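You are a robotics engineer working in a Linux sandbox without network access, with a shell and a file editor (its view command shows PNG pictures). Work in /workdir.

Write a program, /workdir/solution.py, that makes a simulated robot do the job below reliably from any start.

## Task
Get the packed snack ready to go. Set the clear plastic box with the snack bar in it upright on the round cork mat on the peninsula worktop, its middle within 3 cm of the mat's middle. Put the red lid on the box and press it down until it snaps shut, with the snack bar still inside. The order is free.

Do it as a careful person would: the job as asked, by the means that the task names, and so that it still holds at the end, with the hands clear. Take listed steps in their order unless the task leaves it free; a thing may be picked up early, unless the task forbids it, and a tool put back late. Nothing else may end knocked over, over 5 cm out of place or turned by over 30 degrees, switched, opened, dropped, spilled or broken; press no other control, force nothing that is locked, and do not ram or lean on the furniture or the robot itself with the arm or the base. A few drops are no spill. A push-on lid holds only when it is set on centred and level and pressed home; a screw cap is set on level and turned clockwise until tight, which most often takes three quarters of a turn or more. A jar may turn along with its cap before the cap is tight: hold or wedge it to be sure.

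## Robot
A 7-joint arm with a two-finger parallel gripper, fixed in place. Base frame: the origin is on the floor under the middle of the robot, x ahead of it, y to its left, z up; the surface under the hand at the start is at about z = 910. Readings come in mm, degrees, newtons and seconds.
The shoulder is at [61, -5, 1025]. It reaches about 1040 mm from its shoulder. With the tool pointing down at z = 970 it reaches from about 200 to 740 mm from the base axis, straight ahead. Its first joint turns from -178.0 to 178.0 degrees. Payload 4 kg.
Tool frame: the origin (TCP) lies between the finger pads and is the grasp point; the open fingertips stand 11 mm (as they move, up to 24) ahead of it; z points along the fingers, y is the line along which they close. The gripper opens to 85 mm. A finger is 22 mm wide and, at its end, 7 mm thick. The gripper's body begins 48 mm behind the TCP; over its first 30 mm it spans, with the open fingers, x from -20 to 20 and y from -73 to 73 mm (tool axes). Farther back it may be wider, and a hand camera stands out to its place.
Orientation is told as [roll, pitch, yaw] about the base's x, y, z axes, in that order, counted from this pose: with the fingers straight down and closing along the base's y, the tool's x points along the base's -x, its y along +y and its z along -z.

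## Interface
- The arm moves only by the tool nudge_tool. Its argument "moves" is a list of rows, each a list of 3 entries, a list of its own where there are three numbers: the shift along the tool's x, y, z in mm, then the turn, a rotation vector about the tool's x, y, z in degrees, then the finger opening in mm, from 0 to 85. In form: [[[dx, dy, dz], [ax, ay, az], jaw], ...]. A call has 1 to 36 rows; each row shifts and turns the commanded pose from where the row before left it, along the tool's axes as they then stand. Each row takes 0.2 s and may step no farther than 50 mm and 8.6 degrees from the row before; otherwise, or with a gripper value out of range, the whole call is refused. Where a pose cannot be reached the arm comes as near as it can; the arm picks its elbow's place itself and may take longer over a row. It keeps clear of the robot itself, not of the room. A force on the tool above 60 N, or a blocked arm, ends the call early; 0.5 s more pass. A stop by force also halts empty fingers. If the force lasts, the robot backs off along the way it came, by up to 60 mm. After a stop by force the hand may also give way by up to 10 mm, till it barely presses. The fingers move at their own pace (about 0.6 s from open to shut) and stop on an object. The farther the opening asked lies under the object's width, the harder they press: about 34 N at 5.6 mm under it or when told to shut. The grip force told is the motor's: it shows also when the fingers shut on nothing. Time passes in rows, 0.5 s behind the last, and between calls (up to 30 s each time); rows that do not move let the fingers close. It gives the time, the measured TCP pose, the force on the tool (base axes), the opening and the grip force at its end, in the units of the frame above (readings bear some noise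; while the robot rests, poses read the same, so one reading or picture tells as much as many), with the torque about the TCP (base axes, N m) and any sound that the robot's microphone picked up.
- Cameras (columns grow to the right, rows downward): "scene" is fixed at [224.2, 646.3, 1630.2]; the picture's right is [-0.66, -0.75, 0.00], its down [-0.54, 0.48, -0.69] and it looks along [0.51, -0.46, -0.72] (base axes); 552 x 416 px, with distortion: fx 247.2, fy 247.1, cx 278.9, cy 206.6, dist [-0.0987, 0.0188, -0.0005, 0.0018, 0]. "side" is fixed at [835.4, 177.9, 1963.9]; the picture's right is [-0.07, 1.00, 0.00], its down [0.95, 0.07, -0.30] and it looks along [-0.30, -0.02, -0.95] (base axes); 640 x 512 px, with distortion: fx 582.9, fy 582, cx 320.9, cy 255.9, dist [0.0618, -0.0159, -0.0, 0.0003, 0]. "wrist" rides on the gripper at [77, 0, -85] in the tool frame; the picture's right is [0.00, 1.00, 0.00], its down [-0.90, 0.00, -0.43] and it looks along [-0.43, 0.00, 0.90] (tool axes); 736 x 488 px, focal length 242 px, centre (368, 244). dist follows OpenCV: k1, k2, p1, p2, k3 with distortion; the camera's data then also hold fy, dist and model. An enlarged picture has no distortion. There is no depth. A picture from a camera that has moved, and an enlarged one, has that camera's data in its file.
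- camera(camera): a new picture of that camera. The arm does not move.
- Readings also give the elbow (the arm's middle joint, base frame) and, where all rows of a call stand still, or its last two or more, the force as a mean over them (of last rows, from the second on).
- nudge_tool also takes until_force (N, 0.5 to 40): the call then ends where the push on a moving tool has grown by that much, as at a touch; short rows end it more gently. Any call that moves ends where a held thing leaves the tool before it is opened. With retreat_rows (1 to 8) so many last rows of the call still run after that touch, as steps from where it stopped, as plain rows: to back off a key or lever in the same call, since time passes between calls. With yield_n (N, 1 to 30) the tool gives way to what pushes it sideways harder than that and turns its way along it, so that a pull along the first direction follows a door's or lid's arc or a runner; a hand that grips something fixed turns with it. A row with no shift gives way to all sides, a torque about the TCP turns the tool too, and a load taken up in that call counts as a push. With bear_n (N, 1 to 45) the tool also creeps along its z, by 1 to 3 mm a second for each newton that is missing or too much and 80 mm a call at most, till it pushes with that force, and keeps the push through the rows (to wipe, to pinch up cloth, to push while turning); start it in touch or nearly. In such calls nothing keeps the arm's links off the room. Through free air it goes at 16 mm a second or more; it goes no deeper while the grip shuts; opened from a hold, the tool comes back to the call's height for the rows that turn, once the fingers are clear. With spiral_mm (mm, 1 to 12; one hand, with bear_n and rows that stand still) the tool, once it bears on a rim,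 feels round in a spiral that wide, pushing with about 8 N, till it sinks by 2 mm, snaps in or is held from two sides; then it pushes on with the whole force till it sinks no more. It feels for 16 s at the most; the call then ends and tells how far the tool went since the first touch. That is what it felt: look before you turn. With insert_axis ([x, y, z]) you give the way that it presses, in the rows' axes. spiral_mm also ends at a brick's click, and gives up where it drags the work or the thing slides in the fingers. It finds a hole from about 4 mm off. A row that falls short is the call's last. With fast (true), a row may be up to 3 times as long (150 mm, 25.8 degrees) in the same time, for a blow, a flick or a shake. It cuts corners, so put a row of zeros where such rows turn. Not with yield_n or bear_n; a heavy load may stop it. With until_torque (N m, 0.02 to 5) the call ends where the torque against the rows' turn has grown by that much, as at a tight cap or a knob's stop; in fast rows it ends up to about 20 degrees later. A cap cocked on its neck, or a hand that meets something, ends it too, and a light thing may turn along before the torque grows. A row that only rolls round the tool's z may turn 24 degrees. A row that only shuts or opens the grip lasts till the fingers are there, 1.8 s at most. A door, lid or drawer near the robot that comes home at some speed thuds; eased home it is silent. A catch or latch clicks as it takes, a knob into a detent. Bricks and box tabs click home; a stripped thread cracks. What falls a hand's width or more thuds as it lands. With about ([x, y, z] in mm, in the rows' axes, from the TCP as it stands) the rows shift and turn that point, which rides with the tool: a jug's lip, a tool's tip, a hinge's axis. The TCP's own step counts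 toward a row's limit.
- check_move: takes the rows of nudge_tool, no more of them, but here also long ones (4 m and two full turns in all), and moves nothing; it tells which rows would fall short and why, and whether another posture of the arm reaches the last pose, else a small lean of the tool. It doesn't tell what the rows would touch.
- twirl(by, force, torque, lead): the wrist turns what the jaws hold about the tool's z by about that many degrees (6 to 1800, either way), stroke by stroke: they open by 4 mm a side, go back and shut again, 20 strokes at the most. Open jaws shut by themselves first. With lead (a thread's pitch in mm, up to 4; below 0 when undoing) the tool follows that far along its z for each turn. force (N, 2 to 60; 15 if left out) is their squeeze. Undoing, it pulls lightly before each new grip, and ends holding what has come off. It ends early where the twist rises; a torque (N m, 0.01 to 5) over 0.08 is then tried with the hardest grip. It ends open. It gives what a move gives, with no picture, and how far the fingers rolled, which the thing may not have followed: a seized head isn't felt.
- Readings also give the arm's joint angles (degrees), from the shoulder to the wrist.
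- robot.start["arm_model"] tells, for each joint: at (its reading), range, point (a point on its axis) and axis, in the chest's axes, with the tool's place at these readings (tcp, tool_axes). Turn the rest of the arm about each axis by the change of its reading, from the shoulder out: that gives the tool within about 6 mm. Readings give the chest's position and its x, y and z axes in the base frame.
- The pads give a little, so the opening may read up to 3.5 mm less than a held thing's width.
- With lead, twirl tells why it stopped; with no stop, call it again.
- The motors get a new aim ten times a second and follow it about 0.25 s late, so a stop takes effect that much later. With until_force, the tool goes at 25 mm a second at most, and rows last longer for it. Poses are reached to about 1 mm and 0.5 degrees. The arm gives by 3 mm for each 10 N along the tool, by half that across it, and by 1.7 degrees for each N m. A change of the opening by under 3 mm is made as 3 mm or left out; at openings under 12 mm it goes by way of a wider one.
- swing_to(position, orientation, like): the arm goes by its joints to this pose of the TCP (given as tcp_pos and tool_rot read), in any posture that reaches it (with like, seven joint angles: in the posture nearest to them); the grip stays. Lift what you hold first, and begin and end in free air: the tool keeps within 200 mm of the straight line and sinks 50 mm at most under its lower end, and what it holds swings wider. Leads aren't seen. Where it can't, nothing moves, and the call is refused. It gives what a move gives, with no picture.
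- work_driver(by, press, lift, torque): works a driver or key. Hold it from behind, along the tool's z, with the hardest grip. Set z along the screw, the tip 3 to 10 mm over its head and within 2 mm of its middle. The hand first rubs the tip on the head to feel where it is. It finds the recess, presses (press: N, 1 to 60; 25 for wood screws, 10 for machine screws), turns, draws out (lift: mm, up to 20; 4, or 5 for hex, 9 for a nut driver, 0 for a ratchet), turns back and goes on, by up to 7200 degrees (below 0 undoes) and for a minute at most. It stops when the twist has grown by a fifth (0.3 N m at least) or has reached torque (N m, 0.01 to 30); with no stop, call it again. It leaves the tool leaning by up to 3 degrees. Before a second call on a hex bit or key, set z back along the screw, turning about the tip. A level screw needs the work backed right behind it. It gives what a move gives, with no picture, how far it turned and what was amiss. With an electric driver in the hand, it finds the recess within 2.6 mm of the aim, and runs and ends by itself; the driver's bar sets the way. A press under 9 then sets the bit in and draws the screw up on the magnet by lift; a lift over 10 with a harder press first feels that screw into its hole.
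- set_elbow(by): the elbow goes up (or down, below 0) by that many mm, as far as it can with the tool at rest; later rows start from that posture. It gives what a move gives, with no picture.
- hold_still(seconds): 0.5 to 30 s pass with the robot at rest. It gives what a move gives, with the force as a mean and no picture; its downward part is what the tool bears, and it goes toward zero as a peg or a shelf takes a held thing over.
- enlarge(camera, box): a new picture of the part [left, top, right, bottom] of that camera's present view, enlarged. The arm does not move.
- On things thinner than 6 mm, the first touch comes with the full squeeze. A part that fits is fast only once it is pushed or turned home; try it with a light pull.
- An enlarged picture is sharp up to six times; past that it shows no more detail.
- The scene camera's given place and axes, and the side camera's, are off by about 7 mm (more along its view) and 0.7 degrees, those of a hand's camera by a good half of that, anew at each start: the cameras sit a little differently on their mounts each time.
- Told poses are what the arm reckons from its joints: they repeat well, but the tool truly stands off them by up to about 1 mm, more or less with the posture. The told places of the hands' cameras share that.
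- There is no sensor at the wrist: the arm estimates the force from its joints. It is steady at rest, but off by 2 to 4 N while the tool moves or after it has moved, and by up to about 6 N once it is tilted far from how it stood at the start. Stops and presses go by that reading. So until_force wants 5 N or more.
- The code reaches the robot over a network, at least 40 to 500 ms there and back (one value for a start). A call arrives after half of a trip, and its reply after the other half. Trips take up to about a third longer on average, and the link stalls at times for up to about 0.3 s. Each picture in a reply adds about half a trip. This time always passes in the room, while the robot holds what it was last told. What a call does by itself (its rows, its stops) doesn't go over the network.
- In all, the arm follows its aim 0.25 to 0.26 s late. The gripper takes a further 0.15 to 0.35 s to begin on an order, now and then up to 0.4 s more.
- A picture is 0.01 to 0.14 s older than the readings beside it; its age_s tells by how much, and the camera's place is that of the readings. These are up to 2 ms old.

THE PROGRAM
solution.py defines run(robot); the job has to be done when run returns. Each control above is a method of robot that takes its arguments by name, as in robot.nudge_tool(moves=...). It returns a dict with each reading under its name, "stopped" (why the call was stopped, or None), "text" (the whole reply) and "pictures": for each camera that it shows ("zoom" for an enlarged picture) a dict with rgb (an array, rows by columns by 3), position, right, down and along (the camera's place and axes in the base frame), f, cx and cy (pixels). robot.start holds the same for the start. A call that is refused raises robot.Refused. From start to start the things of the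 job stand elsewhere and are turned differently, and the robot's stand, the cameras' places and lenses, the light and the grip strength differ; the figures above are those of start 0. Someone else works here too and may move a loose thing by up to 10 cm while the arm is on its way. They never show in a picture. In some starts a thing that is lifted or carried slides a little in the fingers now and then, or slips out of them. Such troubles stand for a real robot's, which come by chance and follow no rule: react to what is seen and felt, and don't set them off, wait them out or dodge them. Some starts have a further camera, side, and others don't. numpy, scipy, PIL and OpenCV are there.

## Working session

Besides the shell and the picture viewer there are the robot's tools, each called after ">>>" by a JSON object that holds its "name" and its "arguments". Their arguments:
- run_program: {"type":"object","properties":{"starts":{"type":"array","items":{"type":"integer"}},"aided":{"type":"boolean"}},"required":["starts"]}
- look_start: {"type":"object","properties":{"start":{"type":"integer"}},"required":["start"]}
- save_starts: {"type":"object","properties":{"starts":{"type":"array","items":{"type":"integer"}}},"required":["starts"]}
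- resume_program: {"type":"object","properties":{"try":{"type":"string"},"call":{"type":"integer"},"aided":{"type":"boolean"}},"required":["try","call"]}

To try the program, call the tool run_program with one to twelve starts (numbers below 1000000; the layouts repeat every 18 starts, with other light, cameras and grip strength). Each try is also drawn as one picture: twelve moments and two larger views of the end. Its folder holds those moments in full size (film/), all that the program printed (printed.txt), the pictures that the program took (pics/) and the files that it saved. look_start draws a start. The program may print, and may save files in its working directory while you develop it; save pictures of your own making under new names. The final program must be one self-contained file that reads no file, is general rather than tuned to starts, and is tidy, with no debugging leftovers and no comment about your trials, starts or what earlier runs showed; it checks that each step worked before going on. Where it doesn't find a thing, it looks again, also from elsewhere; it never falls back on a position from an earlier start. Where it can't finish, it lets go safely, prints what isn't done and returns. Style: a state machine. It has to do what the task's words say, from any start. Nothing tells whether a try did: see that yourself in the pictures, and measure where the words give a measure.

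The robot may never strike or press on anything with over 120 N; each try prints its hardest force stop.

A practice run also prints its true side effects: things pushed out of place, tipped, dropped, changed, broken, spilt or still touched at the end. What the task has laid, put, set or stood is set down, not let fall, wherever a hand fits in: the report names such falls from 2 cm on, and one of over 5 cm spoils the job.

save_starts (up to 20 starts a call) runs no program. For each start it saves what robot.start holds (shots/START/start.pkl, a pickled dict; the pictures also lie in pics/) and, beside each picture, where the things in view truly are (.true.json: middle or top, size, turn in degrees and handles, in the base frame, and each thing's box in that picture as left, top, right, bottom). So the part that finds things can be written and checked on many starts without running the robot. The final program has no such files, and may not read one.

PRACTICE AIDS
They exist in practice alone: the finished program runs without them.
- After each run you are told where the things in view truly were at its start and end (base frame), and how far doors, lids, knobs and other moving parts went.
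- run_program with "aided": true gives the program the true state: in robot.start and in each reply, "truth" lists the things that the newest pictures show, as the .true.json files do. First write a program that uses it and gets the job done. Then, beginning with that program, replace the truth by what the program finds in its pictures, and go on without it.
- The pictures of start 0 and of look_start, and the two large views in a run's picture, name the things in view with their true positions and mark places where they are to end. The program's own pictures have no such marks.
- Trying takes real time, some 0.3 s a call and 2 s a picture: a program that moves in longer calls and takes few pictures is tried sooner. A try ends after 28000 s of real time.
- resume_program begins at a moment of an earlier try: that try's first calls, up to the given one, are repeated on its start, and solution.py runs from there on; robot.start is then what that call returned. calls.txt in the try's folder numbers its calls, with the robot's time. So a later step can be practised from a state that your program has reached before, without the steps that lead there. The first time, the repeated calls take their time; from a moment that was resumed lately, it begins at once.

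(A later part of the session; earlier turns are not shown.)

View /workdir/pics/a.png

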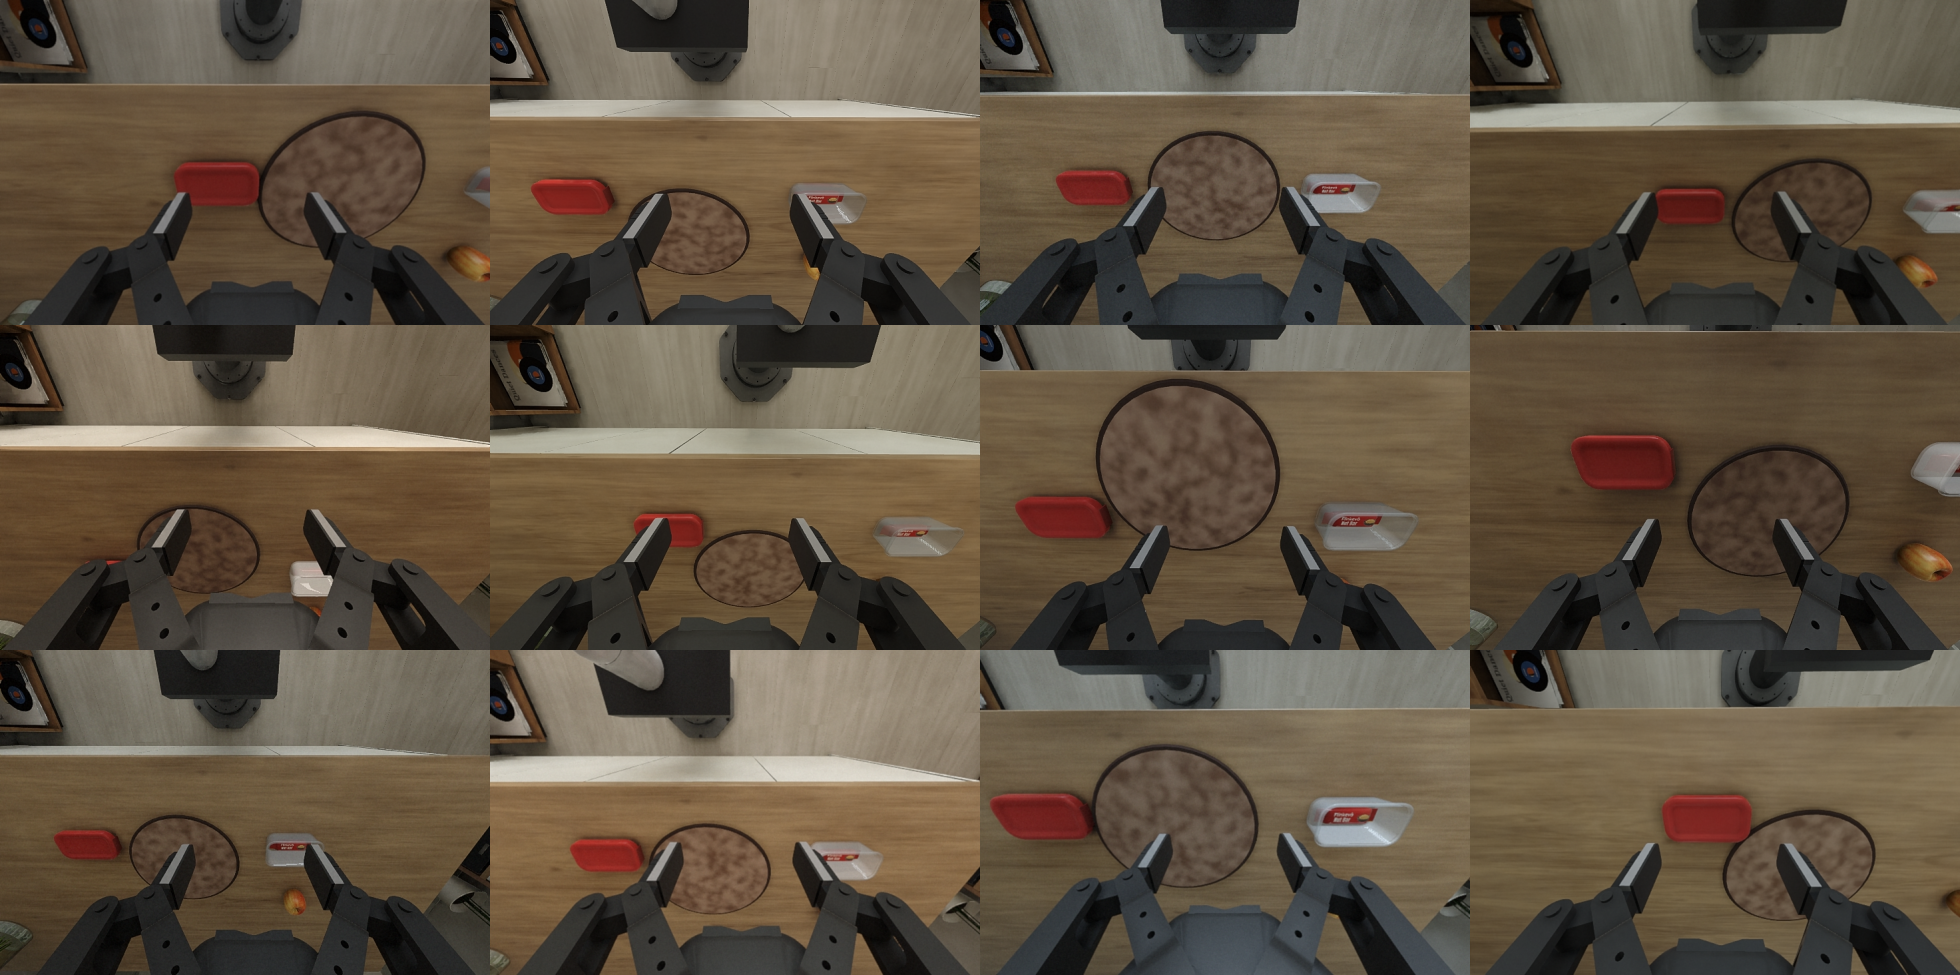

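View /workdir/pics/b.png

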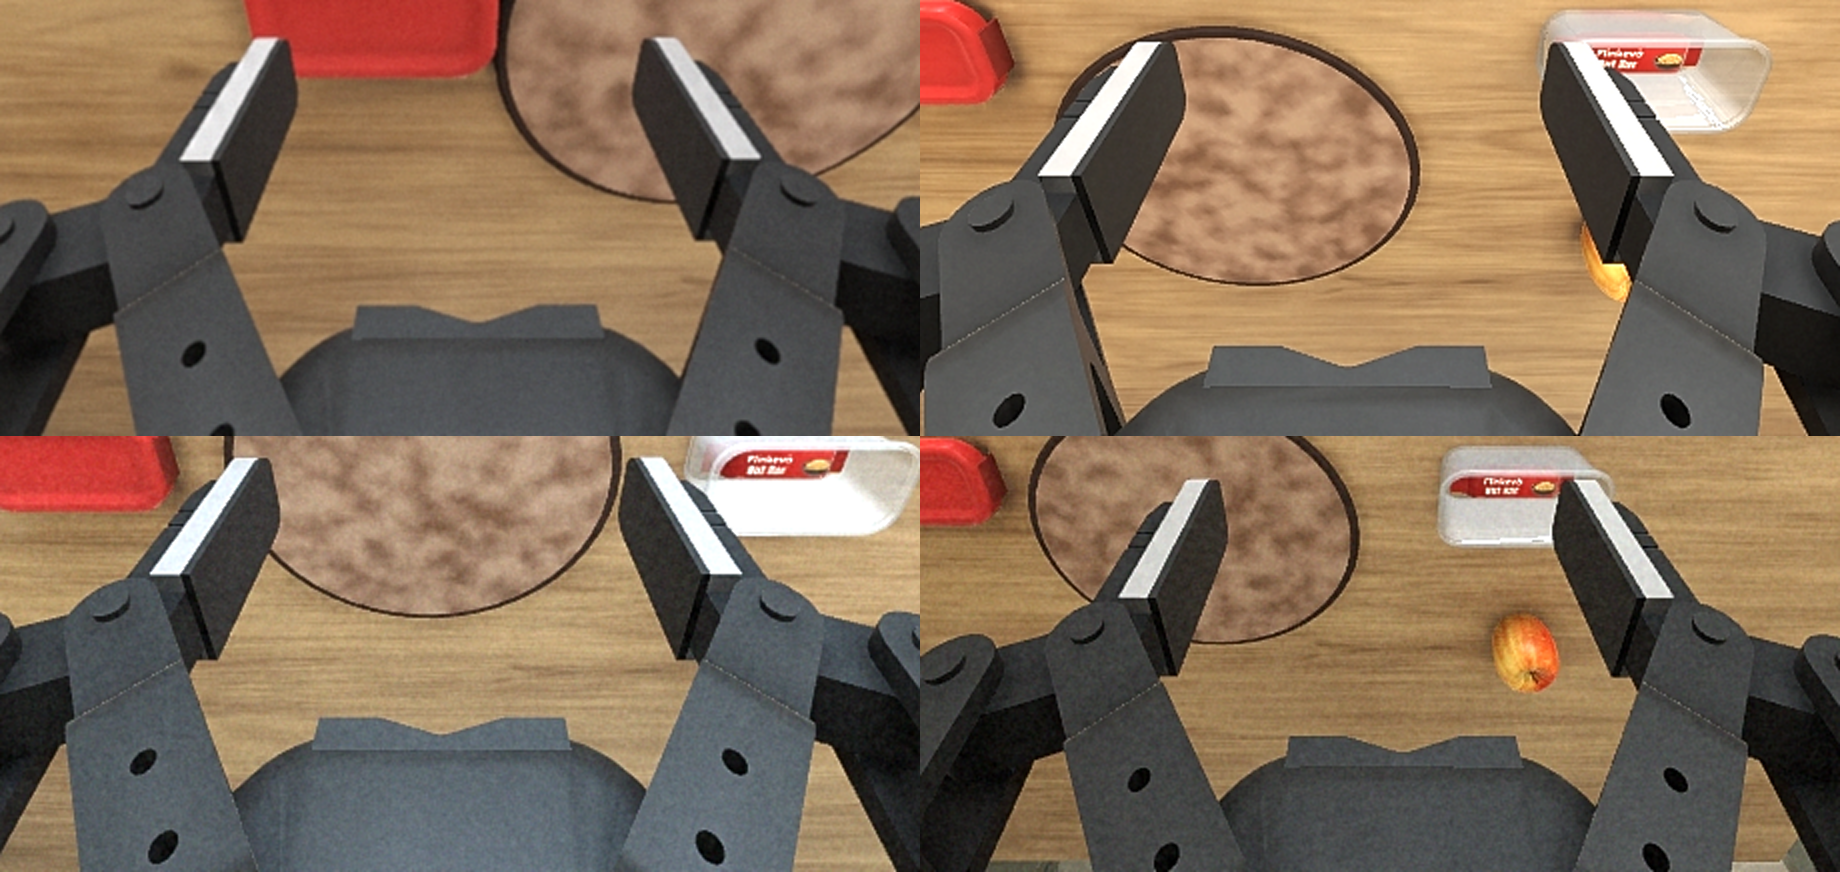

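```bash
cd /workdir; mkdir -p src; cat > src/10_arm.py <<'E'
import itertools
from dataclasses import dataclass

import cv2
import numpy as np
from scipy import ndimage
from scipy.spatial.transform import Rotation

UP = np.array([0.0, 0.0, 1.0])
TOOL_DOWN = np.diag([-1.0, 1.0, -1.0])


# ---------------------------------------------------------------- geometry

def turn(axis, degrees):
    axis = np.asarray(axis, float)
    return Rotation.from_rotvec(axis / np.linalg.norm(axis) * np.radians(degrees)).as_matrix()


def rotvec(matrix):
    return Rotation.from_matrix(matrix).as_rotvec(degrees=True)


def from_rotvec(degrees):
    return Rotation.from_rotvec(degrees, degrees=True).as_matrix()


def unit(v):
    return v / max(np.linalg.norm(v), 1e-9)


def flat(v):
    return np.array([v[0], v[1], 0.0])


def heading(v):
    return np.degrees(np.arctan2(v[1], v[0]))


def angle_between(a, b):
    return np.degrees(np.arccos(np.clip(unit(a) @ unit(b), -1, 1)))


def shortest_turn(a, b):
    """Rotation vector (degrees) that takes direction a to direction b."""
    return unit(np.cross(a, b)) * angle_between(a, b)


@dataclass(frozen=True)
class Pose:
    pos: np.ndarray
    rot: np.ndarray

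    def __matmul__(self, other):
        return Pose(self.pos + self.rot @ other.pos, self.rot @ other.rot)

    def inverse(self):
        return Pose(-self.rot.T @ self.pos, self.rot.T)

    def apply(self, points):
        return np.asarray(points, float) @ self.rot.T + self.pos

    def shifted(self, by):
        return Pose(self.pos + by, self.rot)

    def raised(self, height):
        return self.shifted(UP * height)

    def at_height(self, z):
        return self.raised(z - self.pos[2])

    @property
    def tilt(self):
        return angle_between(self.rot[:, 2], UP)

    @property
    def yaw(self):
        return heading(self.rot[:, 0])


def upright(x, y, z, yaw):
    return Pose(np.array([x, y, z], float), turn(UP, yaw))


def tip_ahead(opening):
    """How far the fingertips stand ahead of the TCP; they swing on 57.5 mm links."""
    return np.sqrt(57.5 ** 2 - (opening / 2 - 5.5) ** 2) - 33.2


# --------------------------------------------------------------------- arm

class Setback(Exception):
    """A step did not work; the job goes on from a new look."""


class Arm:
    """Moves the tool along straight lines and keeps track of the commanded pose."""

    def __init__(self, robot):
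        self.robot = robot
        self.reading = robot.start
        self.aim = self.pose
        self.jaw = float(np.clip(self.width, 0, 85))
        model = robot.start["arm_model"]
        joints = np.array(model["point"])
        self.shoulder = joints[1] + robot.start["chest position"]
        self.upper_arm = np.linalg.norm(joints[3] - joints[1])
        self.forearm = np.linalg.norm(joints[5] - joints[3])
        self.hand = np.linalg.norm(model["tcp"] - joints[5])

    @property
    def pose(self):
        rot = Rotation.from_euler("xyz", self.reading["tool_rot"], degrees=True).as_matrix()
        return Pose(np.array(self.reading["tcp_pos"], float), rot @ TOOL_DOWN)

    @property
    def width(self):
        return self.reading["width"]

    @property
    def force(self):
        return np.array(self.reading.get("mean force", self.reading["contact_force"]), float)

    def outward(self, point):
        return unit(flat(point - self.shoulder))

    def lean_and_roll(self, pose):
        """Splits an orientation into its lean from straight down and the last joint's angle."""
        lean = shortest_turn(-UP, pose.rot[:, 2])
        camera_side = from_rotvec(-lean) @ pose.rot[:, 0]
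        return lean, (heading(camera_side) - heading(self.outward(pose.pos)) + 180) % 360 - 180

    def pose_for(self, pos, lean, roll):
        yaw = heading(self.outward(pos)) + roll + 180
        return Pose(np.asarray(pos, float), from_rotvec(lean) @ turn(UP, yaw) @ TOOL_DOWN)

    def posture(self, pose):
        """Approximate joint angles for a pose with the elbow up, and the arm's spare length."""
        wrist = pose.pos - self.hand * pose.rot[:, 2]
        a, b, c = self.upper_arm, self.forearm, np.linalg.norm(wrist - self.shoulder)
        spare = a + b - c
        c = np.clip(c, abs(a - b) + 1, a + b - 0.1)
        elbow = 180 - np.degrees(np.arccos((a * a + b * b - c * c) / (2 * a * b)))
        pitch = angle_between(UP, wrist - self.shoulder) - np.degrees(np.arccos((a * a + c * c - b * b) / (2 * a * c)))
        out = self.outward(wrist)
        forearm = turn(np.cross(UP, out), pitch + elbow) @ UP
        bend = angle_between(forearm, pose.rot[:, 2])
        return [heading(out), pitch, 0.0, elbow, 0.0, bend, self.lean_and_roll(pose)[1]], spare

    def reaches(self, *poses, spare=18):
        for pose in poses:
            joints, left = self.posture(pose)
            if left < spare or joints[3] > 138 or joints[5] > 112 or abs(joints[6]) > 155:
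                return False
        return True

    def line(self, start, end, step, turn_step=7.0):
        """Poses along a straight line, the roll going the way that the last joint allows."""
        lean0, roll0 = self.lean_and_roll(start)
        lean1, roll1 = self.lean_and_roll(end)
        swept = abs(roll1 - roll0 + heading(self.outward(end.pos)) - heading(self.outward(start.pos)))
        rows = int(np.ceil(max(np.linalg.norm(end.pos - start.pos) / step,
                               (swept + np.linalg.norm(lean1 - lean0)) / turn_step, 1)))
        yaw0, yaw1 = (heading(self.outward(p.pos)) + r + 180 for p, r in ((start, roll0), (end, roll1)))
        return [Pose(start.pos + s * (end.pos - start.pos),
                     from_rotvec(lean0 + s * (lean1 - lean0)) @ turn(UP, yaw0 + s * (yaw1 - yaw0)) @ TOOL_DOWN)
                for s in np.arange(1, rows + 1) / rows]

    def follow(self, poses, pressing=False, **options):
        """Runs through the poses, one a row. Returns why the arm stopped early, or None."""
        for first in range(0, len(poses), 36):
            rows = []
            for pose in poses[first:first + 36]:
                step = self.aim.inverse() @ pose
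                rows.append([step.pos.tolist(), rotvec(step.rot).tolist(), self.jaw])
                self.aim = pose
            self.reading = self.robot.nudge_tool(moves=rows, **options)
            if self.reading["stopped"]:
                self.aim = self.pose
                return self.reading["stopped"]
            if any(key.startswith("out of reach") for key in self.reading):
                self.aim = self.pose
                raise Setback("the arm fell short of its aim")
        if not pressing:
            miss = self.aim.inverse() @ self.pose
            self.aim = self.aim @ Pose(0.25 * miss.pos, from_rotvec(0.25 * rotvec(miss.rot)))
        return None

    def move(self, *goals, step=45.0, jaw=None, **options):
        if jaw is not None:
            self.jaw = float(jaw)
        poses = [self.aim]
        for goal in goals:
            poses += self.line(poses[-1], goal, step)
        return self.follow(poses[1:], **options)

    def grip(self, opening):
        self.jaw = float(opening)
        self.follow([self.aim], pressing=True)

    def swing(self, pose):
        """Goes to a pose in free air in the plain elbow-up posture."""
        orientation = Rotation.from_matrix(pose.rot @ TOOL_DOWN).as_euler("xyz", degrees=True)
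        try:
            self.reading = self.robot.swing_to(position=pose.pos.tolist(), orientation=orientation.tolist(),
                                               like=[float(q) for q in self.posture(pose)[0]])
            self.aim = self.pose
        except self.robot.Refused:
            self.move(pose)

E
cat > e8.py <<'E'
import pickle
def get(r,n): return [t for t in r['truth'] if t['name']==n][0]
def run(robot):
    np.set_printoptions(suppress=True,precision=1)
    a=Arm(robot); data=[]
    def snap(tag):
        r=robot.camera(camera='wrist')
        data.append(dict(tag=tag,pic=r['pictures']['wrist'],pos=a.pose.pos,rot=a.pose.rot,width=a.width,truth=r['truth'],q=a.reading['joint angles']))
        d=a.aim.inverse()@a.pose
        print(tag,a.pose.pos,a.reading['joint angles'],np.array(a.posture(a.aim)[0]).round(),d.pos,rotvec(d.rot),a.pose.inverse().apply(r['pictures']['wrist']['position']))
        return r
    a.swing(a.pose_for(np.array([480,60,1280.]),np.array([0,-25,0.]),0))
    r=snap('survey')
    B=np.array(get(robot.start,'food box')['centre']); L=B+[0,-620,-12]; M=np.array(get(robot.start,'round place mat')['centre'])
    for name,P,views in [('box',B,[(-90,130,40),(-90,90,20),(0,150,20),(90,130,60),(90,220,30)]),('mat',M,[(90,250,0),(0,260,0),(-90,260,0)]),('lid',L,[(-90,130,40),(-90,80,40),(0,150,20),(90,110,60),(90,220,30)])]:
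        for roll,h,back in views:
            o=a.outward(P)
            for lean in range(0,45,5):
                p=a.pose_for(P+UP*h-o*back,np.cross(o,UP)*lean,roll)
                p=p.shifted(-20*p.rot[:,0])
                if a.reaches(p): break
            a.move(a.aim.at_height(max(a.aim.pos[2],p.pos[2])),p)
            snap(name)
    for j in (50,30,0):
        a.grip(j); a.grip(j); snap('jaw')
    pickle.dump(data,open('data.pkl','wb'))
E
cat src/10_arm.py e8.py > solution.py
```

```text
(no output)
```

>>> {"name": "run_program", "arguments": {"starts": [1,2,4,7,10,15], "aided": true}}

```text
start 1: the program ran to its end; ended at 58 s after 37 calls; force stops 0; side effects: none; picture: runs/010_start1/film.png
truly, at the start (base frame, mm): food box middle [510.0, 396.0, 940.0], turned 90.0 degrees; round place mat middle [673.0, 46.0, 913.0], turned 26.0 degrees; snack bar middle [510.0, 396.0, 924.0], turned 90.0 degrees
truly, at the end (base frame, mm): food box middle [510.0, 396.0, 940.0], turned 90.0 degrees; round place mat middle [673.0, 46.0, 913.0], turned 26.0 degrees; lid middle [510.0, -224.0, 928.0], turned 90.0 degrees
[ 44.  36.   0.  51.   0.  93. -92.] [ 0.4 -0.4  1.7] [-0.2  0.1  0.2] [ 76.5  -1.  -85.1]
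box [ 482.3  397.1 1028.9] [41.4, 39.5, -4.0, 52.7, 2.5, 88.1, -92.9] [ 44.  39.   0.  52.   0.  88. -92.] [ 0.5 -0.1  0.8] [-0.1 -0.   0.1] [ 76.1  -1.4 -84.7]
box [ 480.6  369.3 1089.4] [33.1, 37.5, -20.4, 47.2, 12.5, 96.9, -6.1] [42. 36.  0. 47.  0. 96. -0.] [0.2 0.2 0.5] [-0.1 -0.   0. ] [ 78.1  -0.7 -85.3]
box [ 479.8  340.6 1070. ] [20.7, 37.7, -41.2, 56.5, 23.8, 93.0, 78.0] [40. 33.  0. 57.  0. 90. 92.] [-0.8  0.4  0. ] [-0.1 -0.1 -0.1] [ 78.3   1.1 -84.7]
box [ 500.9  360.8 1160.8] [27.7, 39.7, -39.1, 33.6, 26.4, 106.8, 82.3] [ 40.  36.   0.  35.   0. 104.  92.] [-0.1 -0.1 -0.6] [ 0.2 -0.   0. ] [ 77.5   1.1 -84.8]
mat [ 674.1   27.1 1163.6] [-5.1, 42.6, -32.3, 26.0, 24.5, 104.4, 85.2] [  3.  40.   0.  28.   0. 102.  92.] [ 0.8 -0.3 -0.5] [ 0.1 -0.1  0.1] [ 78.2   0.4 -84.7]
mat [ 652.9   43.8 1170.4] [-2.0, 36.8, -19.4, 33.7, 13.1, 100.5, -4.2] [  5.  35.   0.  35.   0. 100.   0.] [-0.3  0.4 -0.7] [-0.1  0.1 -0.1] [ 77.3  -1.2 -85. ]
mat [ 671.3   66.2 1173.1] [4.0, 34.5, -6.4, 37.0, 4.7, 93.6, -93.4] [  7.  34.   0.  38.   0.  93. -92.] [-0.2 -0.  -0.1] [-0.1  0.1  0.2] [ 75.8  -0.6 -84.9]
lid [ 483.3 -188.8 1059.1] [-23.1, 21.2, 1.7, 77.7, -0.6, 81.0, -91.2] [-24.  21.   0.  79.   0.  81. -92.] [ 0.1 -0.4 -0.8] [ 0.1 -0.  -0.1] [ 75.4   0.  -84.7]
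lid [ 483.2 -188.1 1008.6] [-22.8, 22.8, 1.9, 84.7, -0.8, 72.4, -91.0] [-24.  22.   0.  86.   0.  72. -92.] [-0.4 -0.1 -0.4] [ 0.1 -0.  -0.1] [ 75.3   0.2 -84.8]
lid [ 473.9 -206.1 1077.9] [-36.4, 21.6, -15.0, 74.5, 5.6, 84.4, -4.3] [-26.  20.   0.  76.   0.  84.  -0.] [-0.2 -0.2  0.1] [-0.   0.1  0. ] [ 76.6  -1.1 -85.3]
lid [ 447.7 -215.1 1038.2] [-51.9, 22.4, -33.5, 84.0, 12.4, 77.0, 81.7] [-29.  19.   0.  86.   0.  76.  93.] [ 0.5  0.1 -0.1] [-0.2  0.1 -0. ] [ 78.5  -0.3 -85. ]
lid [ 473.8 -229.8 1147.9] [-46.8, 25.4, -32.3, 58.9, 13.4, 98.7, 83.1] [-29.  22.   0.  60.   0.  98.  92.] [-0.8  0.   0.1] [-0.2  0.1  0. ] [ 78.3  -0.5 -84.8]
jaw [ 473.8 -229.8 1148. ] [-46.6, 25.8, -32.3, 58.2, 13.4, 99.4, 83.1] [-29.  22.   0.  60.   0.  98.  92.] [-0.8  0.  -0. ] [0.3 0.2 0. ] [ 78.3  -0.6 -84.6]
jaw [ 473.8 -229.8 1148. ] [-46.6, 25.8, -32.3, 58.2, 13.4, 99.4, 83.1] [-29.  22.   0.  60.   0.  98.  92.] [-0.8  0.  -0. ] [0.3 0.2 0. ] [ 78.3  -0.6 -84.6]
jaw [ 473.8 -229.8 1148. ] [-46.6, 25.8, -32.3, 58.2, 13.4, 99.4, 83.1] [-29.  22.   0.  60.   0.  98.  92.] [-0.8  0.  -0. ] [0.3 0.2 0. ] [ 78.3  -0.6 -84.6]

start 2: the program ran to its end; ended at 50 s after 37 calls; force stops 0; side effects: none; picture: runs/010_start2/film.png
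truly, at the start (base frame, mm): food box middle [544.0, 310.0, 940.0], turned 90.0 degrees; round place mat middle [577.0, 0.0, 913.0], turned 168.0 degrees; snack bar middle [544.0, 310.0, 924.0], turned 90.0 degrees
truly, at the end (base frame, mm): food box middle [544.0, 310.0, 940.0], turned 90.0 degrees; round place mat middle [577.0, 0.0, 913.0], turned 168.0 degrees; lid middle [544.0, -310.0, 928.0], turned 90.0 degrees
  31.   0.  60.   0.  89. -92.] [-1.1 -0.7 -0.3] [-0.   0.1  0.2] [ 77.    1.1 -84.8]
box [ 516.4  316.4 1030. ] [40.2, 35.2, 11.5, 60.5, -6.7, 85.0, -87.7] [ 35.  34.   0.  62.   0.  84. -92.] [-0.2 -0.2  0. ] [ 0.  -0.1  0.2] [ 76.7   0.8 -84.8]
box [ 510.8  288.9 1090.3] [29.1, 32.0, -7.1, 54.9, 3.7, 93.2, -2.1] [33. 31.  0. 57.  0. 92.  0.] [ 0.5 -0.1 -0.2] [ 0.   0.  -0.1] [ 75.6  -0.3 -84.9]
box [ 504.6  261.2 1070.5] [16.2, 31.1, -26.7, 63.3, 13.2, 88.4, 82.9] [30. 28.  0. 65.  0. 87. 92.] [ 0.2  0.4 -0.4] [-0.   0.1  0. ] [ 76.8  -1.1 -84.7]
box [ 529.3  277.1 1160.5] [22.7, 38.1, -25.1, 33.3, 16.0, 110.6, 85.4] [ 31.  35.   0.  36.   0. 109.  92.] [ 0.2 -0.1 -0.4] [-0.   0.1  0.1] [ 76.9  -1.3 -84.6]
mat [ 577.1  -19.2 1162.2] [-9.7, 31.8, -18.1, 43.2, 9.6, 106.0, 86.8] [ -2.  30.   0.  45.   0. 105.  92.] [0.6 0.1 0.6] [-0.1  0.2 -0. ] [ 76.4  -1.  -85. ]
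mat [ 557.    -0.5 1173. ] [-0.7, 27.4, -1.0, 47.1, 0.4, 105.4, -0.2] [ -0.  27.   0.  48.   0. 105.   0.] [ 0.   0.4 -0. ] [ 0.1  0.1 -0.1] [ 75.7   0.4 -84.7]
mat [ 576.8   19.7 1172.6] [8.4, 31.1, 16.3, 41.3, -9.0, 108.2, -87.6] [  2.  30.   0.  42.   0. 107. -92.] [0.2 0.2 0.3] [ 0.1 -0.1  0. ] [ 77.3   0.7 -85.1]
lid [ 521.3 -272.4 1057.3] [-17.8, 32.8, 25.8, 61.6, -13.9, 88.6, -82.9] [-31.  31.   0.  62.   0.  87. -92.] [ 0.7 -0.3  0.5] [-0.1 -0.2  0.1] [ 78.    0.3 -85. ]
lid [ 521.5 -271.6 1007.8] [-17.0, 33.7, 25.5, 69.2, -14.2, 80.1, -82.1] [-31.  32.   0.  69.   0.  78. -92.] [ 0.1 -0.1  0.1] [-0.1 -0.2  0.1] [ 78.1   0.6 -85.2]
lid [ 510.8 -288.6 1078. ] [-29.3, 31.6, 7.1, 57.7, -3.8, 91.0, 2.4] [-33.  31.   0.  58.   0.  91.   0.] [ 0.4  0.1 -0. ] [ 0.1 -0.1 -0.1] [ 76.    0.7 -84.9]
lid [ 483.1 -293.6 1038.1] [-41.6, 29.6, -12.1, 69.1, 6.3, 81.8, 87.5] [-35.  29.   0.  70.   0.  81.  92.] [ 0.4  0.  -0.1] [-0.1 -0.1 -0.3] [ 75.8  -0.7 -85. ]
lid [ 507.6 -310.1 1148.2] [-38.7, 35.9, -11.0, 37.8, 6.7, 106.7, 88.5] [-35.  35.   0.  39.   0. 106.  92.] [ 0.  -0.3 -0.1] [-0.   0.1  0.1] [ 76.   -0.5 -84.4]
jaw [ 507.7 -310.2 1147.4] [-38.7, 35.9, -11.0, 37.9, 6.7, 106.6, 88.5] [-35.  35.   0.  39.   0. 106.  92.] [ 0.  -0.2  0.7] [-0.  -0.   0.1] [ 75.8  -0.5 -84.8]
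jaw [ 507.7 -310.2 1147.4] [-38.7, 35.9, -11.0, 37.9, 6.7, 106.6, 88.5] [-35.  35.   0.  39.   0. 106.  92.] [ 0.  -0.2  0.7] [-0.  -0.   0.1] [ 75.8  -0.5 -84.8]
jaw [ 507.7 -310.2 1147.4] [-38.7, 35.9, -11.0, 37.9, 6.7, 106.6, 88.5] [-35.  35.   0.  39.   0. 106.  92.] [ 0.  -0.2  0.7] [-0.  -0.   0.1] [ 75.8  -0.5 -84.8]

start 4: the program crashed; ended at 17 s after 7 calls; force stops 0; side effects: none; picture: runs/010_start4/film.png
truly, at the start (base frame, mm): food box middle [748.0, 310.0, 940.0], turned 90.0 degrees; round place mat middle [689.0, -42.0, 913.0], turned -20.0 degrees
truly, at the end (base frame, mm): food box middle [748.0, 310.0, 940.0], turned 90.0 degrees; round place mat middle [689.0, -42.0, 913.0], turned -20.0 degrees; snack bar middle [748.0, 310.0, 924.0], turned 90.0 degrees; apple middle [988.0, 350.0, 943.0], turned 90.0 degrees
survey [ 480.    60.1 1280.4] [26.3, 0.0, 14.9, 68.5, 4.8, 86.9, -2.7] [11. -0.  0. 69.  0. 87.  0.] [0. 0. 0.] [0. 0. 0.] [ 76.9   1.1 -84.5]
box [ 703.5  311.7 1070.2] [32.1, 45.0, 18.5, 38.9, -14.1, 77.4, -86.4] [ 26.  44.   0.  41.   0.  76. -92.] [ 0.1 -0.1 -0.1] [0.1 0.2 0.1] [ 77.5   0.4 -84.3]
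box [ 721.6  319.  1029.6] [29.2, 55.5, 17.8, 22.7, -15.5, 87.7, -88.1] [ 26.  54.   0.  26.   0.  85. -92.] [0.7 0.4 0.2] [0.  0.  0.1] [ 77.3   0.4 -84.8]
Traceback (most recent call last):
  File "solution.py", line 232, in run
    a.move(a.aim.at_height(max(a.aim.pos[2],p.pos[2])),p)
    ~~~~~~^^^^^^^^^^^^^^^^^^^^^^^^^^^^^^^^^^^^^^^^^^^^^^^
  File "solution.py", line 195, in move
    return self.follow(poses[1:], **options)
           ~~~~~~~~~~~^^^^^^^^^^^^^^^^^^^^^^
  File "solution.py", line 183, in follow
    raise Setback("the arm fell short of its aim")
<run_path>.Setback: the arm fell short of its aim

start 7: the program ran to its end; ended at 60 s after 37 calls; force stops 0; side effects: none; picture: runs/010_start7/film.png
truly, at the start (base frame, mm): food box middle [460.0, 369.0, 940.0], turned 90.0 degrees; round place mat middle [610.0, 30.0, 913.0], turned -168.0 degrees; lid middle [460.0, -251.0, 928.0], turned 90.0 degrees
truly, at the end (base frame, mm): food box middle [460.0, 369.0, 940.0], turned 90.0 degrees; round place mat middle [610.0, 30.0, 913.0], turned -168.0 degrees; lid middle [460.0, -251.0, 928.0], turned 90.0 degrees
6, 66.8, -0.3, 86.4, -91.7] [ 45.  27.   0.  66.   0.  87. -92.] [-0.6  0.4  0.7] [-0.1 -0.   0.1] [ 76.2   1.  -85. ]
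box [ 430.4  369.5 1030.6] [45.1, 30.4, 0.6, 68.3, -0.4, 81.4, -91.4] [ 45.  31.   0.  68.   0.  82. -92.] [-0.5  0.9 -0.4] [-0.1 -0.1  0.1] [ 75.8   0.8 -84. ]
box [ 430.6  341.5 1089.8] [33.1, 28.1, -17.6, 62.7, 8.5, 90.5, -5.6] [43. 27.  0. 63.  0. 90.  0.] [-0.2 -0.   0.2] [-0.2 -0.1 -0. ] [ 76.3  -0.8 -85.1]
box [ 430.   313.  1069.9] [18.5, 28.4, -37.5, 70.5, 16.9, 86.3, 79.9] [41. 24.  0. 71.  0. 85. 92.] [-0.2 -0.1  0.1] [-0.1  0.  -0.2] [ 78.   -0.3 -85.1]
box [ 451.2  334.1 1160.1] [26.1, 33.4, -35.9, 44.4, 19.6, 106.4, 81.8] [ 41.  30.   0.  44.   0. 105.  92.] [ 0.4 -0.2 -0.1] [-0.1  0.  -0.1] [ 78.   -0.7 -84.6]
mat [ 610.6   10.4 1163.4] [-5.5, 39.6, -24.3, 29.5, 16.6, 112.7, 86.3] [  2.  38.   0.  31.   0. 112.  92.] [ 0.3 -0.5 -0.3] [ 0.1 -0.1  0.2] [ 77.1  -1.2 -84.7]
mat [ 589.4   28.9 1172.9] [-0.4, 34.7, -9.6, 35.0, 5.6, 110.8, -1.8] [  4.  34.   0.  36.   0. 110.   0.] [-0.5 -0.2  0.1] [ 0.1 -0.2 -0.1] [ 75.9  -0.1 -85. ]
mat [ 608.7   49.2 1172.1] [6.6, 32.6, 4.2, 38.6, -2.3, 104.0, -90.3] [  6.  32.   0.  39.   0. 104. -92.] [0.6 0.1 0.7] [-0.1  0.   0. ] [ 76.2   1.1 -85.2]
lid [ 435.3 -213.4 1057.9] [-17.4, 16.9, 17.3, 84.7, -5.3, 79.0, -86.6] [-29.  17.   0.  85.   0.  79. -93.] [0.7 0.6 0.1] [ 0.1 -0.2 -0.1] [ 76.9   1.4 -85.3]
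lid [ 436.1 -212.9 1007.4] [-17.2, 19.2, 17.1, 91.0, -5.8, 70.9, -86.1] [-29.  18.   0.  91.   0.  70. -93.] [0.1 0.3 0.5] [-0.1  0.1 -0.1] [ 77.5   0.9 -84.8]
lid [ 425.8 -230.  1078.1] [-29.2, 16.5, 4.2, 80.9, -1.1, 82.7, 1.9] [-32.  16.   0.  81.   0.  82.   0.] [-0.1  0.1 -0.1] [-0.1  0.  -0.1] [ 75.5   0.5 -85.3]
lid [ 398.1 -236.4 1037.8] [-44.5, 15.8, -12.2, 90.0, 3.3, 74.7, 90.1] [-35.  15.   0.  91.   0.  74.  93.] [-0.1 -0.3  0.2] [0.1 0.1 0. ] [ 76.3  -1.1 -84.9]
lid [ 424.  -252.2 1148.3] [-42.3, 18.7, -11.6, 65.6, 3.6, 96.2, 89.9] [-34.  17.   0.  67.   0.  96.  93.] [ 0.1 -0.  -0.2] [0.1 0.1 0.2] [ 76.5  -1.  -84.4]
jaw [ 424.1 -252.1 1147.9] [-42.3, 18.7, -11.6, 65.6, 3.6, 96.1, 89.9] [-34.  17.   0.  67.   0.  96.  93.] [0.2 0.  0.2] [0.1 0.1 0.2] [ 76.4  -1.1 -84.7]
jaw [ 424.1 -252.1 1147.9] [-42.3, 18.7, -11.6, 65.6, 3.7, 96.1, 89.9] [-34.  17.   0.  67.   0.  96.  93.] [0.2 0.  0.2] [0.1 0.1 0.2] [ 76.4  -1.1 -84.7]
jaw [ 424.1 -252.1 1147.9] [-42.3, 18.7, -11.6, 65.6, 3.6, 96.1, 89.9] [-34.  17.   0.  67.   0.  96.  93.] [0.2 0.  0.2] [0.1 0.1 0.2] [ 76.4  -1.1 -84.7]

start 10: the program ran to its end; ended at 58 s after 37 calls; force stops 0; side effects: none; picture: runs/010_start10/film.png
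truly, at the start (base frame, mm): food box middle [460.0, 499.0, 940.0], turned 90.0 degrees; round place mat middle [504.0, 142.0, 913.0], turned 111.0 degrees; snack bar middle [460.0, 499.0, 924.0], turned 90.0 degrees; lid middle [460.0, -122.0, 928.0], turned 90.0 degrees
truly, at the end (base frame, mm): food box middle [460.0, 499.0, 940.0], turned 90.0 degrees; round place mat middle [504.0, 142.0, 913.0], turned 111.0 degrees; lid middle [460.0, -122.0, 928.0], turned 90.0 degrees
 -93.7] [ 54.  44.   0.  37.   0.  99. -92.] [ 0.4 -1.1 -0.1] [-0.   0.3  0.1] [ 78.4   0.1 -84. ]
box [ 433.9  495.9 1031.8] [50.8, 47.2, -7.1, 37.6, 5.5, 95.2, -93.4] [ 54.  47.   0.  38.   0.  95. -92.] [ 1.1 -1.1 -1.3] [ 0.2  0.2 -0. ] [ 78.    0.  -84.6]
box [ 436.6  467.  1090.3] [46.0, 45.3, -18.3, 31.8, 13.2, 103.9, -4.4] [ 52.  45.   0.  31.   0. 104.  -0.] [ 0.3  1.1 -0.2] [0.1 0.1 0.2] [ 76.5   1.2 -85.3]
box [ 439.3  439.4 1069.9] [36.1, 43.2, -36.8, 44.4, 24.5, 97.7, 80.6] [50. 40.  0. 45.  0. 96. 92.] [-0.5  0.3  0.1] [-0.1  0.  -0. ] [ 75.6  -0.5 -85.1]
box [ 457.5  463.  1160.3] [48.8, 38.6, -1.0, 30.6, 0.4, 100.8, 92.1] [ 50.  39.   0.  30.   0. 101.  92.] [-0.2  0.2 -0.2] [ 0.  -0.1  0.2] [ 75.8  -0.2 -84.6]
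mat [ 510.6  122.  1162.5] [19.0, 21.8, 7.8, 57.9, -3.5, 100.4, 96.0] [ 16.  22.   0.  58.   0. 100.  93.] [-0.8 -0.   0.4] [-0.1  0.5 -0.1] [ 76.4   0.6 -84.5]
mat [ 485.6  135.2 1172.4] [32.3, 19.2, 24.3, 61.0, -8.1, 101.0, 7.4] [ 18.  19.   0.  60.   0. 101.  -0.] [0.3 0.5 0.5] [0.1 0.2 0.1] [ 77.1   0.8 -85. ]
mat [ 497.5  161.5 1173. ] [42.6, 24.5, 41.8, 56.3, -16.4, 104.4, -79.3] [ 21.  22.   0.  55.   0. 102. -92.] [-0.4  0.  -0. ] [-0.   0.1  0. ] [ 77.8  -0.8 -84.4]
lid [ 426.8  -91.7 1057.9] [29.6, 13.1, 55.4, 94.5, -11.2, 78.4, -79.0] [-13.   9.   0.  94.   0.  77. -93.] [0.9 0.1 0.1] [-0.1 -0.2  0. ] [ 76.1  -0.8 -85.1]
lid [ 427.4  -91.  1007.9] [28.1, 15.8, 54.0, 101.4, -13.5, 69.8, -76.6] [-13.  11.   0. 101.   0.  68. -93.] [ 0.3 -0.2  0.1] [-0.1  0.1 -0.1] [ 77.2  -0.3 -84.8]
lid [ 421.3 -109.5 1078.7] [15.3, 10.0, 39.2, 91.4, -6.2, 80.8, 7.9] [-16.   9.   0.  91.   0.  80.  -0.] [-0.3 -0.1 -0.5] [-0.1  0.1  0.2] [ 78.   -0.  -84.8]
lid [ 396.8 -123.4 1038. ] [6.8, 8.1, 31.4, 100.3, -4.3, 72.7, 99.6] [-20.   7.   0. 100.   0.  72.  93.] [-0.1  0.   0. ] [-0.1 -0.1 -0.2] [ 76.5   1.  -84.8]
lid [ 426.7 -131.4 1148.7] [4.6, 10.6, 31.3, 77.0, -5.4, 93.7, 99.6] [-19.  10.   0.  77.   0.  93.  93.] [ 0.5  0.7 -0.5] [-0.1 -0.1 -0.1] [ 76.3   0.2 -84.1]
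jaw [ 426.2 -131.  1148.2] [4.7, 10.5, 31.3, 77.3, -5.4, 93.6, 99.5] [-19.  10.   0.  77.   0.  93.  93.] [ 0.7  0.1 -0. ] [-0.1 -0.1 -0.2] [ 76.3   0.8 -84.6]
jaw [ 426.2 -131.  1148.2] [4.7, 10.5, 31.3, 77.3, -5.4, 93.6, 99.5] [-19.  10.   0.  77.   0.  93.  93.] [ 0.7  0.1 -0. ] [-0.1 -0.1 -0.2] [ 76.3   0.8 -84.6]
jaw [ 426.2 -131.  1148.2] [4.7, 10.5, 31.3, 77.3, -5.4, 93.6, 99.5] [-19.  10.   0.  77.   0.  93.  93.] [ 0.7  0.1 -0. ] [-0.1 -0.1 -0.2] [ 76.3   0.8 -84.6]

start 15: the program ran to its end; ended at 57 s after 37 calls; force stops 0; side effects: none; picture: runs/010_start15/film.png
truly, at the start (base frame, mm): food box middle [613.0, 310.0, 940.0], turned 90.0 degrees; round place mat middle [755.0, -51.0, 913.0], turned 30.0 degrees; lid middle [613.0, -310.0, 928.0], turned 90.0 degrees
truly, at the end (base frame, mm): food box middle [613.0, 310.0, 940.0], turned 90.0 degrees; round place mat middle [755.0, -51.0, 913.0], turned 30.0 degrees; lid middle [613.0, -310.0, 928.0], turned 90.0 degrees
97.7, -90.3] [ 32.  43.   0.  39.   0.  98. -92.] [-0.1 -0.2 -0.1] [ 0.1 -0.1 -0.3] [ 75.8  -1.1 -84.5]
box [ 585.6  317.5 1031.7] [31.9, 45.3, 2.7, 40.9, -2.0, 93.6, -90.1] [ 32.  46.   0.  39.   0.  94. -92.] [-0.1  0.1 -1.3] [ 0.1 -0.1 -0.3] [ 76.1  -1.5 -85.1]
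box [ 577.9  290.9 1089.9] [26.2, 43.4, -10.2, 34.7, 7.2, 102.2, -2.3] [ 30.  44.   0.  33.   0. 103.   0.] [ 0.  -0.6  0.1] [-0.1  0.1 -0.1] [ 78.   -0.3 -84.6]
box [ 570.6  263.2 1070.3] [16.9, 40.5, -27.0, 46.7, 17.5, 95.6, 83.6] [28. 39.  0. 46.  0. 95. 92.] [ 0.2 -0.  -0.2] [-0.1 -0.1 -0.2] [ 77.5   1.1 -84.9]
box [ 596.8  277.4 1161.1] [21.1, 38.7, -19.9, 32.1, 13.6, 100.6, 87.6] [ 28.  38.   0.  32.   0. 100.  92.] [-0.2 -0.  -0.8] [ 0.1  0.  -0.1] [ 77.6   1.1 -84.8]
mat [ 754.3  -70.7 1163.3] [-10.6, 40.1, -13.6, 33.0, 9.2, 82.5, 89.3] [-6. 39.  0. 34.  0. 82. 92.] [ 0.2  0.5 -0. ] [-0.1  0.2 -0. ] [ 76.7   0.6 -84.2]
mat [ 736.8  -50.  1165. ] [-4.0, 35.0, 0.9, 41.0, -0.7, 78.7, 0.9] [-4. 35.  0. 41.  0. 79.  0.] [ 0.1  0.1 -0.3] [-0.2  0.2 -0. ] [ 77.5  -1.3 -84.8]
mat [ 756.8  -30.1 1173.3] [1.7, 40.2, 14.6, 29.9, -11.0, 85.7, -87.6] [ -2.  40.   0.  30.   0.  85. -92.] [-0.7 -0.4 -0.1] [-0.1 -0.  -0.2] [ 76.7  -0.2 -84.2]
lid [ 588.3 -272.1 1057.6] [-20.6, 42.0, 19.2, 43.5, -13.0, 95.8, -85.2] [-27.  42.   0.  43.   0.  95. -92.] [-1.  -0.1  0.3] [ 0.1 -0.2 -0. ] [ 75.7  -0.  -84.9]
lid [ 587.8 -273.7 1007.9] [-19.7, 42.0, 19.1, 52.8, -12.9, 86.8, -84.0] [-27.  41.   0.  53.   0.  86. -92.] [ 0.3 -0.3  0.1] [ 0.1 -0.2  0.1] [ 75.3  -0.1 -85. ]
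lid [ 578.2 -291.  1078.9] [-28.2, 42.3, 3.5, 38.1, -2.2, 99.5, 1.8] [-29.  42.   0.  39.   0.  99.   0.] [ 0.3  0.1 -0.7] [-0.1  0.1 -0.2] [ 77.   -1.2 -85.1]
lid [ 551.  -298.9 1038.2] [-37.5, 39.1, -14.2, 52.9, 9.1, 88.8, 87.2] [-31.  38.   0.  54.   0.  88.  92.] [-0.1  0.2 -0.1] [-0.1 -0.2  0.1] [ 78.2   0.6 -84.7]
lid [ 577.1 -313.6 1148. ] [-36.3, 37.4, -14.0, 36.2, 9.0, 97.3, 88.6] [-31.  36.   0.  38.   0.  96.  92.] [-0.3  0.2  0. ] [0.1 0.  0.2] [ 78.2  -0.2 -85.6]
jaw [ 577.2 -313.5 1147.9] [-36.3, 37.3, -14.0, 36.4, 8.9, 97.1, 88.6] [-31.  36.   0.  38.   0.  96.  92.] [-0.2  0.2  0.1] [0.  0.  0.2] [ 78.3  -0.  -85.1]
jaw [ 577.1 -313.5 1148. ] [-36.3, 37.3, -14.0, 36.4, 8.9, 97.1, 88.6] [-31.  36.   0.  38.   0.  96.  92.] [-0.3  0.2  0. ] [0.  0.  0.2] [ 78.3   0.1 -85.1]
jaw [ 577.1 -313.5 1148. ] [-36.3, 37.3, -14.0, 36.4, 8.9, 97.1, 88.6] [-31.  36.   0.  38.   0.  96.  92.] [-0.3  0.2  0. ] [0.  0.  0.2] [ 78.3   0.1 -85.1]
```

```bash
cd /workdir; ls runs/010_start1; cat > t.py <<'E'
import pickle,cv2,numpy as np
rows=[]
for s in (1,2,7,10,15):
    D=pickle.load(open(f'runs/010_start{s}/data.pkl','rb'))
    row=[]
    for i in (1,4):
        im=D[i]['pic']['rgb'].astype(np.float32)
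        R,G,B=im[...,0],im[...,1],im[...,2]
        wood=np.median(im[20:280,200:540].reshape(-1,3),0); print(s,wood)
        chroma=np.log((B+5)/(R+5))-np.log((wood[2]+5)/(wood[0]+5))
        c=np.s_[70:330,220:520]
        row+= [im[c][...,::-1]*1.3, np.dstack([np.clip(128+chroma[c]*180,0,255)]*3), np.dstack([np.clip(128+(B-R*wood[2]/wood[0])[c]*2,0,255)]*3)]
    rows.append(np.hstack(row))
cv2.imwrite('pics/a.png',np.clip(np.vstack(rows),0,255).astype('uint8'))
E
python3 t.py
```

```text
calls.txt
data.pkl
film
film.png
pics
printed.txt
solution.py
1 [112.  91.  66.]
1 [137. 111.  80.]
2 [116. 101.  84.]
2 [118. 102.  82.]
7 [98. 80. 58.]
7 [105.  85.  60.]
10 [130. 117.  97.]
10 [129. 114.  92.]
15 [149. 120.  89.]
15 [134. 108.  78.]
```

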